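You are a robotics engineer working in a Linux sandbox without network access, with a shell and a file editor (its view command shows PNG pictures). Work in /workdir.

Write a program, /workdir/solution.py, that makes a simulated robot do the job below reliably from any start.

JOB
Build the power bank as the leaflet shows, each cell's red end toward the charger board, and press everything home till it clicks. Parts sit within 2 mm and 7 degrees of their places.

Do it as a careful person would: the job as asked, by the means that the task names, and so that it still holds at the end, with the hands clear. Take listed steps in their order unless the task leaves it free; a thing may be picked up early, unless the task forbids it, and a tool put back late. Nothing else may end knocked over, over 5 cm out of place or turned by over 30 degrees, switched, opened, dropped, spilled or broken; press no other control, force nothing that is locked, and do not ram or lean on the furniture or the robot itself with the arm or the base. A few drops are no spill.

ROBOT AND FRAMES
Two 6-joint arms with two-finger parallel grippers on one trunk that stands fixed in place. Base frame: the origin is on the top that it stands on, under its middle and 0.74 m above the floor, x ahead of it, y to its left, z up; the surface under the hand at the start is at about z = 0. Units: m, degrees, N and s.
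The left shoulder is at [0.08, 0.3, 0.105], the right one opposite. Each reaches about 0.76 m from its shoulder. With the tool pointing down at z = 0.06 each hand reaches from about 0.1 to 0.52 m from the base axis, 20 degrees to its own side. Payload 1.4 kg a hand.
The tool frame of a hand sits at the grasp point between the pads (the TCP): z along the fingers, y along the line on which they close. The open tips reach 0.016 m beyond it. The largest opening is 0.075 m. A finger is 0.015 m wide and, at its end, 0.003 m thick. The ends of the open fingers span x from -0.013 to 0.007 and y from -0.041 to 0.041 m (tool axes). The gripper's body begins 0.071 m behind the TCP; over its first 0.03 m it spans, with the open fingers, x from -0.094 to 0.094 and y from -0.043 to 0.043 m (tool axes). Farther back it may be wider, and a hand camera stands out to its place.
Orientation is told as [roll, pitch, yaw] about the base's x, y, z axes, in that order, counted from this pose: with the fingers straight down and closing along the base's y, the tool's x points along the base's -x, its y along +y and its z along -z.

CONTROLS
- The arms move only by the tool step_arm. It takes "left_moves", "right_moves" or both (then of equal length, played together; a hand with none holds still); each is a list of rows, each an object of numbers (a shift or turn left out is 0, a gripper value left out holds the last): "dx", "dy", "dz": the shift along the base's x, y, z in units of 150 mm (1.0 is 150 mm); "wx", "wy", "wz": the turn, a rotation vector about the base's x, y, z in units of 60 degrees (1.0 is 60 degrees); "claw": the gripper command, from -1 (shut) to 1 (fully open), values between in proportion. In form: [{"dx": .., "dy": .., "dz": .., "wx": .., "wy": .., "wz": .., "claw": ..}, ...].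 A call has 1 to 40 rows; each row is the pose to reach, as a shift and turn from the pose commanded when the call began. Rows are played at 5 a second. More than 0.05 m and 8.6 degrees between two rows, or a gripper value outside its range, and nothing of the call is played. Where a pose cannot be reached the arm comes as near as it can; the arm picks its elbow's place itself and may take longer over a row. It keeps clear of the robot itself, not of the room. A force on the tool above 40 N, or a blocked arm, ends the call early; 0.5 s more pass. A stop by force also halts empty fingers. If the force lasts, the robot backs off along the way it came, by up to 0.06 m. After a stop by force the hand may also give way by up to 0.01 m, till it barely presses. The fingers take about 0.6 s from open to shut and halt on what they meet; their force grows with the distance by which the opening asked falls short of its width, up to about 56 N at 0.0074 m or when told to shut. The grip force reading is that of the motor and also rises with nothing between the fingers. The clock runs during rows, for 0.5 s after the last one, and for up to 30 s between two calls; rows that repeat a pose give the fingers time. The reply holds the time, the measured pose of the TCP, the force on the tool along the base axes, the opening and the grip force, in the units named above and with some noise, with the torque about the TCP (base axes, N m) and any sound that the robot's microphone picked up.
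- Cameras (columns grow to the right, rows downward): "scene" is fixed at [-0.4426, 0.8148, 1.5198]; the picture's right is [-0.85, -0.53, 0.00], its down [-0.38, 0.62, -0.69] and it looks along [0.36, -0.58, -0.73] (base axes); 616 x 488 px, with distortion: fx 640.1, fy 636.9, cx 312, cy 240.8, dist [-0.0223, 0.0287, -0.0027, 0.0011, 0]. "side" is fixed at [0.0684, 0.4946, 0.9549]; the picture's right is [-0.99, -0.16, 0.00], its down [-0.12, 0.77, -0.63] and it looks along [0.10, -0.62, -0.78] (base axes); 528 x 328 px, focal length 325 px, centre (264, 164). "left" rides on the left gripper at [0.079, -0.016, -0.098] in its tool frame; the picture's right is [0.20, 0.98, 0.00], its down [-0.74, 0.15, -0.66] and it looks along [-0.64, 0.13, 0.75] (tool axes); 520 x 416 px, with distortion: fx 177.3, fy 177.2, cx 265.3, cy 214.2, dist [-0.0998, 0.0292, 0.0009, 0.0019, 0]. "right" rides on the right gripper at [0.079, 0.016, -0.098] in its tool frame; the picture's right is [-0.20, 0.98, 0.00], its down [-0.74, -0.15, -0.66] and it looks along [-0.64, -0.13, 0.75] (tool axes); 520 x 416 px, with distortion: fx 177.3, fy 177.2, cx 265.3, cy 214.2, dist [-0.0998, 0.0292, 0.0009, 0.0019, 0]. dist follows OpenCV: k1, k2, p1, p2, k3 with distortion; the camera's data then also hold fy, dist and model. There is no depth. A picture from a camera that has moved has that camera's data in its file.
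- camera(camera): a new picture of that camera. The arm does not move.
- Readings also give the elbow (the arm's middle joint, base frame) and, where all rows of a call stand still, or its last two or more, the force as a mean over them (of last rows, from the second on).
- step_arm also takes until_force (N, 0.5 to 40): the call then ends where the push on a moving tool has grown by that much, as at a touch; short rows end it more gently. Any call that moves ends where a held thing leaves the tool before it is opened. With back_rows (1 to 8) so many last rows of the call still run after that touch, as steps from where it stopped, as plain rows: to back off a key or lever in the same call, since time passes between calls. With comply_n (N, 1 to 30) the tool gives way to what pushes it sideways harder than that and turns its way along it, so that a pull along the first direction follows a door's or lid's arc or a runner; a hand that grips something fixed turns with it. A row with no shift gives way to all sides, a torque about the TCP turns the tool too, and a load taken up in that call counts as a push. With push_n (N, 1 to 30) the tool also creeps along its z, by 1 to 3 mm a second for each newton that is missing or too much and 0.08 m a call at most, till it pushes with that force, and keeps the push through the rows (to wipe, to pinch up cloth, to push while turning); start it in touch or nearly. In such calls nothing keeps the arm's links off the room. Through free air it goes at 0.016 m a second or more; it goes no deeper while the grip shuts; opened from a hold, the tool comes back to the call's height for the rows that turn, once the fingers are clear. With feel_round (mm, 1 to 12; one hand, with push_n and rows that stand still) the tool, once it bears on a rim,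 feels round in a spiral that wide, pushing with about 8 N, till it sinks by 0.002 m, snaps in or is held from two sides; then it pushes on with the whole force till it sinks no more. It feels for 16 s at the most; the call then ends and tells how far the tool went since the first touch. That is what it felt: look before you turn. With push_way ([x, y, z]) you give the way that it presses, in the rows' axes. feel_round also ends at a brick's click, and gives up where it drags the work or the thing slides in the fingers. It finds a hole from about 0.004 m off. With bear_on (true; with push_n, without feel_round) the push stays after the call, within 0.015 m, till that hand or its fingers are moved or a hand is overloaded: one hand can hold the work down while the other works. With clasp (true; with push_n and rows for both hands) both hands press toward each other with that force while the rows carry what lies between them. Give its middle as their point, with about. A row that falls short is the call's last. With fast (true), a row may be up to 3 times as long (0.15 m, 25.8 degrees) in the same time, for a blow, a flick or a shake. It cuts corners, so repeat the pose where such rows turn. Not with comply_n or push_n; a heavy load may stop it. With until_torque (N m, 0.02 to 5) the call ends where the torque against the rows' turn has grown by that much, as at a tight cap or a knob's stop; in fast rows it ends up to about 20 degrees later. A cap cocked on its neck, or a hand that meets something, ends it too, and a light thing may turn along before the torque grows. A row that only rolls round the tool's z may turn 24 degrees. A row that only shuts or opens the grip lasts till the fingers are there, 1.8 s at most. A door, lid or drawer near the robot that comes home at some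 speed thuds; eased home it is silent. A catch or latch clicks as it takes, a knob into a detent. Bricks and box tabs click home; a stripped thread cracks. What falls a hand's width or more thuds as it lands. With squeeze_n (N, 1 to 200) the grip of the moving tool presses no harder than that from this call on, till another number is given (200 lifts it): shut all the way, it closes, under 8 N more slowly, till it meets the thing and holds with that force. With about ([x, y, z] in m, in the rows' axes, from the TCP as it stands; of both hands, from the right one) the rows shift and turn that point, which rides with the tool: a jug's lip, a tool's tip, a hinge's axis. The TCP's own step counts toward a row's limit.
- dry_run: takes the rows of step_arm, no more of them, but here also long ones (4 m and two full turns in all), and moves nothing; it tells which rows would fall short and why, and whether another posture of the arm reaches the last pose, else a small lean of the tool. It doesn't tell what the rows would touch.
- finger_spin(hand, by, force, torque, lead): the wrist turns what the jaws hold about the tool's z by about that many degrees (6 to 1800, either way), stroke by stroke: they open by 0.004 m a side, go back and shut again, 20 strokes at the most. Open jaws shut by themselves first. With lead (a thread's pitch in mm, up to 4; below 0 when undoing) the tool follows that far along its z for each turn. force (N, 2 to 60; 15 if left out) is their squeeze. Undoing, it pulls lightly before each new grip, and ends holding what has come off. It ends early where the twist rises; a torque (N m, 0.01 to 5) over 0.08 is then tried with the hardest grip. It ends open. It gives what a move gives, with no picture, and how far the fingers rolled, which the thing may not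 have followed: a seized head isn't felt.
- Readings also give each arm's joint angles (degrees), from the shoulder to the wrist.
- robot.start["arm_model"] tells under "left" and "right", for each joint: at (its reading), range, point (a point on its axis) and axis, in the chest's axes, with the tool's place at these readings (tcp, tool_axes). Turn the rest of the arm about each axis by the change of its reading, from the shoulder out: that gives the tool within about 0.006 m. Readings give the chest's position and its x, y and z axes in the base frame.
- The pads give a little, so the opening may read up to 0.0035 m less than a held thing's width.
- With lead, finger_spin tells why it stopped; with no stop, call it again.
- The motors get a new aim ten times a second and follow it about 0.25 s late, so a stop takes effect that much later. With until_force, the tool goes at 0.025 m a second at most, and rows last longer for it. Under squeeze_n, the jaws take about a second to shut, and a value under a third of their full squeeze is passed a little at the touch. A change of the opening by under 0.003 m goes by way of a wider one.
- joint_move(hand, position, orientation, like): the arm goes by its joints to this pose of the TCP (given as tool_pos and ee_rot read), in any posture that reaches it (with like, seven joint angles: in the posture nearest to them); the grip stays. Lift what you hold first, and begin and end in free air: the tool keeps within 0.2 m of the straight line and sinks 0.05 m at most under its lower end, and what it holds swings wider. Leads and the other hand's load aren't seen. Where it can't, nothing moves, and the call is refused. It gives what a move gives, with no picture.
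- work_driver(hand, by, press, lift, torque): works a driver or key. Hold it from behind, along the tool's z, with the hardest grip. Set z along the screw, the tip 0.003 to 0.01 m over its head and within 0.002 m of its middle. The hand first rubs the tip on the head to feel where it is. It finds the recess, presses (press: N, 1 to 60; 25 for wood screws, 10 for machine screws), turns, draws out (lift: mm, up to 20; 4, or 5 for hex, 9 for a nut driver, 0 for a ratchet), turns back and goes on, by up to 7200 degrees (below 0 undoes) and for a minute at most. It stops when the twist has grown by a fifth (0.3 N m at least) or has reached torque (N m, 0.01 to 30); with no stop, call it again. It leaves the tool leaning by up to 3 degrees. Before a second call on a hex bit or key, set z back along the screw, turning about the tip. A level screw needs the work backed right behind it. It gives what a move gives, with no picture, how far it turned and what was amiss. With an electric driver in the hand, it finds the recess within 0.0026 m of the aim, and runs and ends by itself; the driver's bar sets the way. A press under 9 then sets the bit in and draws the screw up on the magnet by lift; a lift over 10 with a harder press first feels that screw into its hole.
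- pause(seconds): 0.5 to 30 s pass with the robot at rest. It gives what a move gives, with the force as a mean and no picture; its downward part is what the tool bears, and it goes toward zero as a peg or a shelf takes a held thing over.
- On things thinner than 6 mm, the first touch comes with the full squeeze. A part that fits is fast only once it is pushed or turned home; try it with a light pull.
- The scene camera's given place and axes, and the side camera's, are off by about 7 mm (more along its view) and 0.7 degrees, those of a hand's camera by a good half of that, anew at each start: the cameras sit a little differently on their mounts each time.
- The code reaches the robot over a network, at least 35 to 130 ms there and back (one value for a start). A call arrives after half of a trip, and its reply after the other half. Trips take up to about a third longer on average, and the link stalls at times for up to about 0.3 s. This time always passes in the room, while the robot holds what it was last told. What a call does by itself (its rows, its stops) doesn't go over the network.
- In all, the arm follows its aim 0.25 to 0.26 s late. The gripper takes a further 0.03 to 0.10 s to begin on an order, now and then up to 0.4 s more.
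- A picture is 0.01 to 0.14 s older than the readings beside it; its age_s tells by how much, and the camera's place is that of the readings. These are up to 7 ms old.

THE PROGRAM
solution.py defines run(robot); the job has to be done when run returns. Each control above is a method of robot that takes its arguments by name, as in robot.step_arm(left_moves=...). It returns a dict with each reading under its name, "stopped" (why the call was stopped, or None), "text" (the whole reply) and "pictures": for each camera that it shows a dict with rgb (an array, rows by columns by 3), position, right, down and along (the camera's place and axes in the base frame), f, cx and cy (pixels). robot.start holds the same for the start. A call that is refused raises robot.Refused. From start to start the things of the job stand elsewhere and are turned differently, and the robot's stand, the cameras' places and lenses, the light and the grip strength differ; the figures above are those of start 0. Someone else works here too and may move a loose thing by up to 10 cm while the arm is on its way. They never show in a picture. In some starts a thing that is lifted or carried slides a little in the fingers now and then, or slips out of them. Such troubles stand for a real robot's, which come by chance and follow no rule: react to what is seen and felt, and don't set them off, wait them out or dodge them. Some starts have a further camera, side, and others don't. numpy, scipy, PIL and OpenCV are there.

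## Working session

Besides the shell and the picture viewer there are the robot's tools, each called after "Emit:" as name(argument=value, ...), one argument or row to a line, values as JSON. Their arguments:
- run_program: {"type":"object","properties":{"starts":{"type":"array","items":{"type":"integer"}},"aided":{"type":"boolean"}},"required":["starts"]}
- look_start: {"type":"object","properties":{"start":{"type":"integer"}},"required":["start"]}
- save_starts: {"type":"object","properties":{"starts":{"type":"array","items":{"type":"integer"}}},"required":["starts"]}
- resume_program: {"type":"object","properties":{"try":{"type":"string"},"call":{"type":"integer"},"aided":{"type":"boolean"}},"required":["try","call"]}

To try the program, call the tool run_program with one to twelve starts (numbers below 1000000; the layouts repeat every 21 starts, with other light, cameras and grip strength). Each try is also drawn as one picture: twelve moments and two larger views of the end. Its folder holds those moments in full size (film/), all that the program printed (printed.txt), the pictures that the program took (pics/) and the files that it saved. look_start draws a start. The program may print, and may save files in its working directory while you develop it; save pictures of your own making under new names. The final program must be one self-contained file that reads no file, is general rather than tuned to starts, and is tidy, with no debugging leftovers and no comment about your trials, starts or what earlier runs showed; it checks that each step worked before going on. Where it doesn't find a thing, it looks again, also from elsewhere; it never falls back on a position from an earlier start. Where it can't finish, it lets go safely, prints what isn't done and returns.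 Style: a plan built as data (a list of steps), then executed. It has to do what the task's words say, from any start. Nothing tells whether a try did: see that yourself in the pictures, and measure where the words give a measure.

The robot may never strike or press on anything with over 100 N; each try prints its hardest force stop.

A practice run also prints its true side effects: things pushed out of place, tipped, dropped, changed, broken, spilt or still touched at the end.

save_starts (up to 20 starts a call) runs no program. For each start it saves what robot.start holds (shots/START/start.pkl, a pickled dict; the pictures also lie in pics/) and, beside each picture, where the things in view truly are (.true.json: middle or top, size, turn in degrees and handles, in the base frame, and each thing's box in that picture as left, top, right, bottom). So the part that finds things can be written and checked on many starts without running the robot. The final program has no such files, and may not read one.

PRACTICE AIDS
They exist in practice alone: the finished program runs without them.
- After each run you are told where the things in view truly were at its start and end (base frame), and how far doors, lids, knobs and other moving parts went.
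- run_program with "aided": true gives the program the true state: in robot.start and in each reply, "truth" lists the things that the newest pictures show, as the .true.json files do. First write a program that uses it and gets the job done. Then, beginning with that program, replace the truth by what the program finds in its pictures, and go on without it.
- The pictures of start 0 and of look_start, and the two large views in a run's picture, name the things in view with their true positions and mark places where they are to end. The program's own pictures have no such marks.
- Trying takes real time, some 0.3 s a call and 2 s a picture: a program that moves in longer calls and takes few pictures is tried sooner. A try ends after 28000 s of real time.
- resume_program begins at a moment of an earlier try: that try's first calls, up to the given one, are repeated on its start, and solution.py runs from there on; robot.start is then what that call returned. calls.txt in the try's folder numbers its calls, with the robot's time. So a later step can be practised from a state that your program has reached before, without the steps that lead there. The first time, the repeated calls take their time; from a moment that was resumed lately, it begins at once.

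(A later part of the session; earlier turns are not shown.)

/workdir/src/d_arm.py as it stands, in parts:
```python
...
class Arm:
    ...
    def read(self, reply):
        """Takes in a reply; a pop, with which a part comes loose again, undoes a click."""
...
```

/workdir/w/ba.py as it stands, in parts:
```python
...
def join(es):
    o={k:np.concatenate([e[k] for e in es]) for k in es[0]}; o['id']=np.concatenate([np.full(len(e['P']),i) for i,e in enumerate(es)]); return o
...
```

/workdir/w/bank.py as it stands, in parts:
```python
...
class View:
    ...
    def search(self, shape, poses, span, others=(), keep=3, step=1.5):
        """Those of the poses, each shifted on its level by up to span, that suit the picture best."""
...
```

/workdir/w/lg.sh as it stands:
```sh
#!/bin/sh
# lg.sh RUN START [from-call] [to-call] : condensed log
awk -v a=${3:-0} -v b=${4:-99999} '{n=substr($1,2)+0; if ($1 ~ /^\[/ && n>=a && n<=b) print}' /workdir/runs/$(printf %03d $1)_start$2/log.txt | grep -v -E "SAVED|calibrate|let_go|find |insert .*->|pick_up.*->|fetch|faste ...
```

View /workdir/w/a.png

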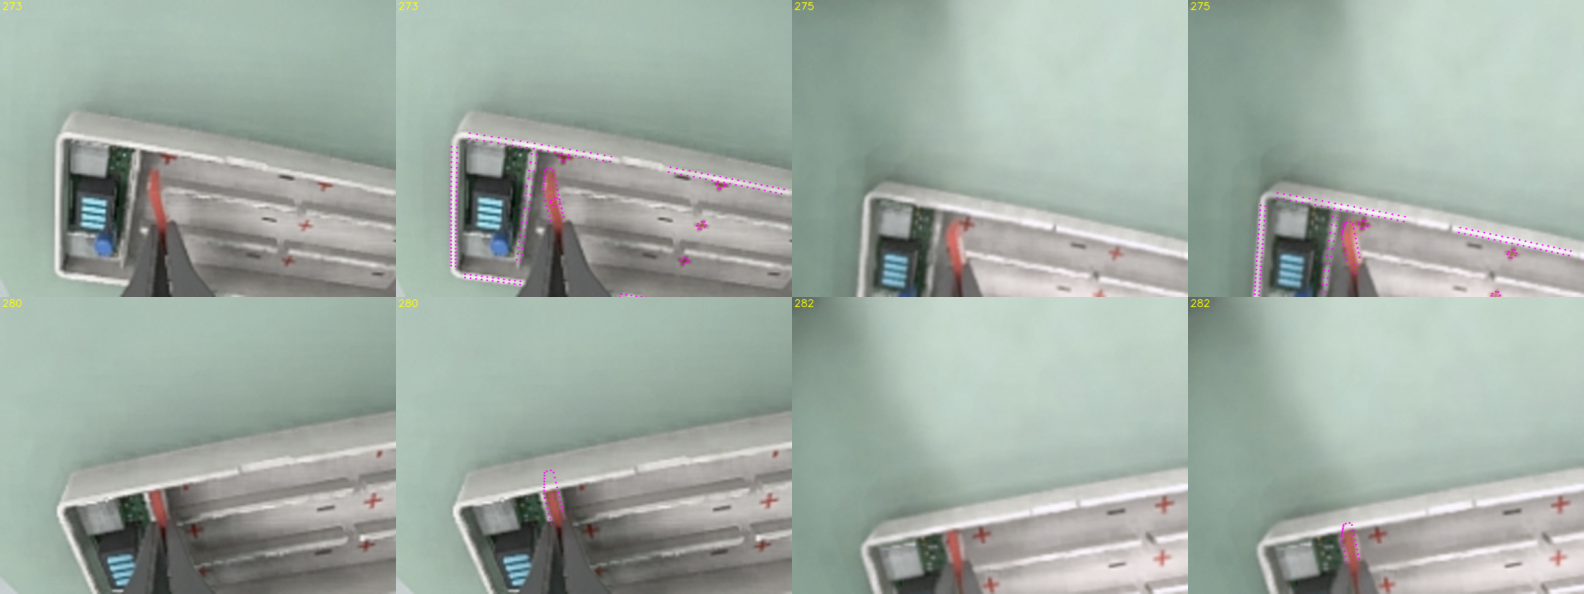

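```bash
cd /workdir; for f in $(grep -l "left the tool" runs/03[4-8]_start*/log.txt); do grep -E "pick_up .*-> None|^\[[0-9]+ [0-9]+s\] +!! stopped.*left the tool" $f | grep -B1 "left the tool" | cut -c1-75 | sed "s|^|${f:5:12} |" ; done | grep -v -e "--" | head -50; W=200 sh w/lg.sh 38 39 0 9999 | grep -A14 -B8 "left the tool" | head -50
```

```text
035_start14/ [408 625s]  pick_up cell@P(118.4,-527.2,9.7 h91.8 t0.0) Pick(P(-0.0,0.0,-2.
035_start14/ [413 628s]    !! stopped in row 9 (right hand): the held thing left the too
035_start2/l [996 1179s]  pick_up lid@P(358.5,-284.8,17.3 h-91.2 t0.1) Pick(P(-0.0,0.0,2
035_start2/l [1018 1208s]    !! stopped in row 7 (right hand): the held thing left the t
036_start30/ [2258 4771s]  pick_up board@P(163.9,-78.9,0.8 h150.1 t0.0) Pick(P(-3.0,0.0,
036_start30/ [2261 4778s]    !! stopped in row 5 (right hand): the held thing left the t
038_start39/ [789 1218s]  pick_up lid@P(409.9,-310.3,17.3 h-100.2 t0.1) Pick(P(-0.0,0.0,
038_start39/ [801 1233s]    !! stopped in row 6 (right hand): the held thing left the to
038_start49/ [220 333s]  pick_up display@P(88.1,-157.7,0.9 h-174.8 t0.0) Pick(P(1.0,3.0,
038_start49/ [224 339s]    !! stopped in row 23 (right hand): the held thing left the to
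778 choose lid Pick(P(-0.0,0.0,2.0 h-0.0 t0.0) y180 w68 o75 c1.3)) 
784 close_in Fit(P(409.9,-310.3,17.3 h-100.2 t0.1) s1.00 v0.60)
787 make_up P(409.9,-310.3,19.3 h-100.2 t0.1) 1.60 err [ 0.36 0.01 0.58] F [-0.7 -0.1 0.3]
788 grip 0 15 67.5
789 glide P(409.9,-310.3,31.3 h-100.2 t0.1) err [ 0.57 -0.02 -2.77] F [-0.1 -0.4 -0.8]
794 sight_held v794 True s0.86 v0.49) held P(0.9,0.0,2.0 h-0.0 t0.2) EST (0.3,46.6,42.4) y0 t1 TRUE (0.5,47.5,41.0) y0 t1 foot38
797 sight_held v797 True s0.94 v0.49) held P(1.0,0.0,1.9 h-0.0 t0.2) EST (-2.2,-41.4,42.5) y0 t0 TRUE (-3.2,-41.0,42.0) y0 t1 foot38
800 sight_held v800 True s1.00 v0.50) held P(1.0,0.0,2.0 h-0.0 t0.1) EST (-1.2,0.1,32.8) y-0 t0 TRUE (-1.9,-0.5,32.0) y0 t0 foot29
801 !! stopped in row 6 (right hand): the held thing left the tool; the commanded pose is now the measured one ['stopped in row 6 (right hand): the held thing left the tool; the commanded pose is now 
801 MISHAP stopped in row 6 (right hand): the held thing left the tool; the commanded pose is now the measured one
802 grip 0 35.7
803 recover 
803 choose_shell lid 
809 fused lid way(1.00,2) (v806 v809) -> (1.68 Fit(P(279.9,-294.5,23.6 h-104.0 t1.1) s0.95 v0.99)) 
809 fused lid way(0.97,1) (v806 v809) -> (1.62 Fit(P(280.1,-293.8,23.7 h-104.2 t0.8) s0.94 v0.99)) 
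809 fused lid way(0.90,2) (v806 v809) -> (1.53 Fit(P(279.9,-294.7,23.5 h-104.0 t1.4) s0.95 v1.00)) 
809 locate Fit(P(279.9,-294.5,23.6 h-104.0 t1.1) s0.95 v0.99) EST (-1.6,-0.3,26.2) y-0 t1 TRUE (-2.9,-0.7,26.0) y0 t2 foot21
845 MISHAP no lid is to be seen within reach
846 grip 18.10 18.1
847 recover 
847 choose_shell lid 
856 fused lid way(1.00,2) (v853 v856) -> (1.66 Fit(P(280.4,-294.5,23.6 h-104.0 t1.1) s0.94 v1.00)) 
856 fused lid way(0.97,2) (v853 v856) -> (1.61 Fit(P(280.4,-294.5,23.6 h-104.0 t1.1) s0.94 v1.00)) 
856 fused lid way(0.90,2) (v853 v856) -> (1.50 Fit(P(280.4,-294.8,23.5 h-103.9 t1.4) s0.95 v1.00)) 
```

```bash
cd /workdir; cat w/ed.py; grep -h -E "^\[.* fused " runs/038_start*/log.txt | grep "way(1.00" | sed -E 's/.*fused ([a-z ]+) way\(1.00,([0-9])\).*-> \(([0-9.]+) .*/\1 \2 \3/' | python -c "
import sys,collections
d=collections.defaultdict(list)
for l in sys.stdin:
    *k,n,s=l.split(); d[' '.join(k)].append((float(s),n))
for k,v in d.items(): print(k,len(v),' '.join('%.2f/%s'%x for x in sorted(v)[:12]))
"; grep -h "sight_held" runs/038_start*/log.txt | python -c "
import sys,re,collections
d=collections.defaultdict(list)
import numpy as np
" ; python - <<'E'
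import re,glob,collections,numpy as np
d=collections.defaultdict(list)
for f in glob.glob('/workdir/runs/038_start*/log.txt'):
    kind=None; L=open(f).read().split('\n')
    for i,l in enumerate(L):
        m=re.search(r'pick_up ([a-z ]+)@',l)
        if m: kind=m[1]
        m=re.search(r'sight_held v\d+ arr (\S*).* s([\d.]+) v([\d.]+)\) held',l)
        if m: d[kind,'kept' in L[i+1]].append(float(m[3]))
for k,v in sorted(d.items()): print(k,len(v),np.percentile(v,[0,10,50,100]))
E
```

```text
def sub(f,a,b):
    f='/workdir/src/'+f; s=open(f).read(); assert s.count(a)==1,(f,a,s.count(a)); open(f,'w').write(s.replace(a,b))
def between(f,a,b,new):
    f='/workdir/src/'+f; s=open(f).read(); i=s.index(a); j=s.index(b,i) if b else len(s); open(f,'w').write(s[:i]+new+s[j:])
board 12 1.07/2 1.17/2 1.29/2 1.29/2 1.32/2 1.32/2 1.36/2 1.37/2 1.42/2 1.46/2 1.49/2 1.70/2
cap 15 1.52/2 1.52/2 1.52/2 1.64/2 1.64/2 1.76/2 1.84/2 1.84/2 1.92/2 2.00/2 2.00/2 2.00/2
display 14 1.13/2 1.80/2 1.84/2 1.84/2 1.86/2 1.86/2 1.93/2 1.98/2 1.98/2 1.98/2 2.00/2 2.00/2
red strip 20 0.03/2 0.04/2 0.04/2 0.04/2 0.04/2 0.04/2 0.04/2 0.27/2 0.28/2 0.53/2 0.61/2 0.62/2
yellow strip 10 0.43/2 0.60/2 0.69/2 0.69/2 0.69/2 0.72/2 0.73/2 0.79/2 0.93/2 1.24/2
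black strip 15 0.93/2 1.32/2 1.45/2 1.49/2 1.52/1 1.59/2 1.60/2 1.62/2 1.63/2 1.83/2 1.90/2 1.96/2
cell 73 0.00/2 0.00/2 0.30/2 0.34/1 0.35/1 0.42/2 0.66/1 0.78/2 0.90/2 0.99/1 1.17/2 1.19/2
strap 14 1.44/2 1.45/2 1.47/2 1.55/2 1.57/2 1.70/2 1.70/2 1.71/2 1.76/2 1.76/2 1.81/2 1.84/2
lid 10 1.64/2 1.66/2 1.68/2 1.94/2 1.97/2 1.98/2 1.98/2 2.00/2 2.00/2 2.00/2
('black strip', False) 39 [0.44 0.46 0.48 0.56]
('black strip', True) 10 [0.2  0.2  0.34 0.4 ]
('board', False) 55 [0.86  0.864 0.88  0.89 ]
('board', True) 12 [0.81  0.851 0.88  0.89 ]
('cap', False) 45 [0.25 0.28 0.36 0.56]
('cap', True) 12 [0.28  0.283 0.345 0.56 ]
('cell', False) 244 [0.54 0.6  0.64 0.94]
('cell', True) 52 [0.43  0.481 0.57  0.75 ]
('display', False) 39 [0.59  0.598 0.7   0.79 ]
('display', True) 11 [0.45 0.45 0.47 0.62]
('lid', False) 32 [0.46 0.46 0.51 0.66]
('lid', True) 6 [0.46  0.465 0.575 0.66 ]
('red strip', False) 52 [0.28 0.29 0.34 0.65]
('red strip', True) 13 [0.13  0.164 0.21  0.26 ]
('shell', False) 5 [0.67  0.674 0.69  0.7  ]
('strap', False) 57 [0.55 0.55 0.58 0.59]
('strap', True) 14 [0.47  0.508 0.57  0.59 ]
('yellow strip', False) 34 [0.46 0.46 0.48 0.52]
('yellow strip', True) 10 [0.13 0.13 0.15 0.27]
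```

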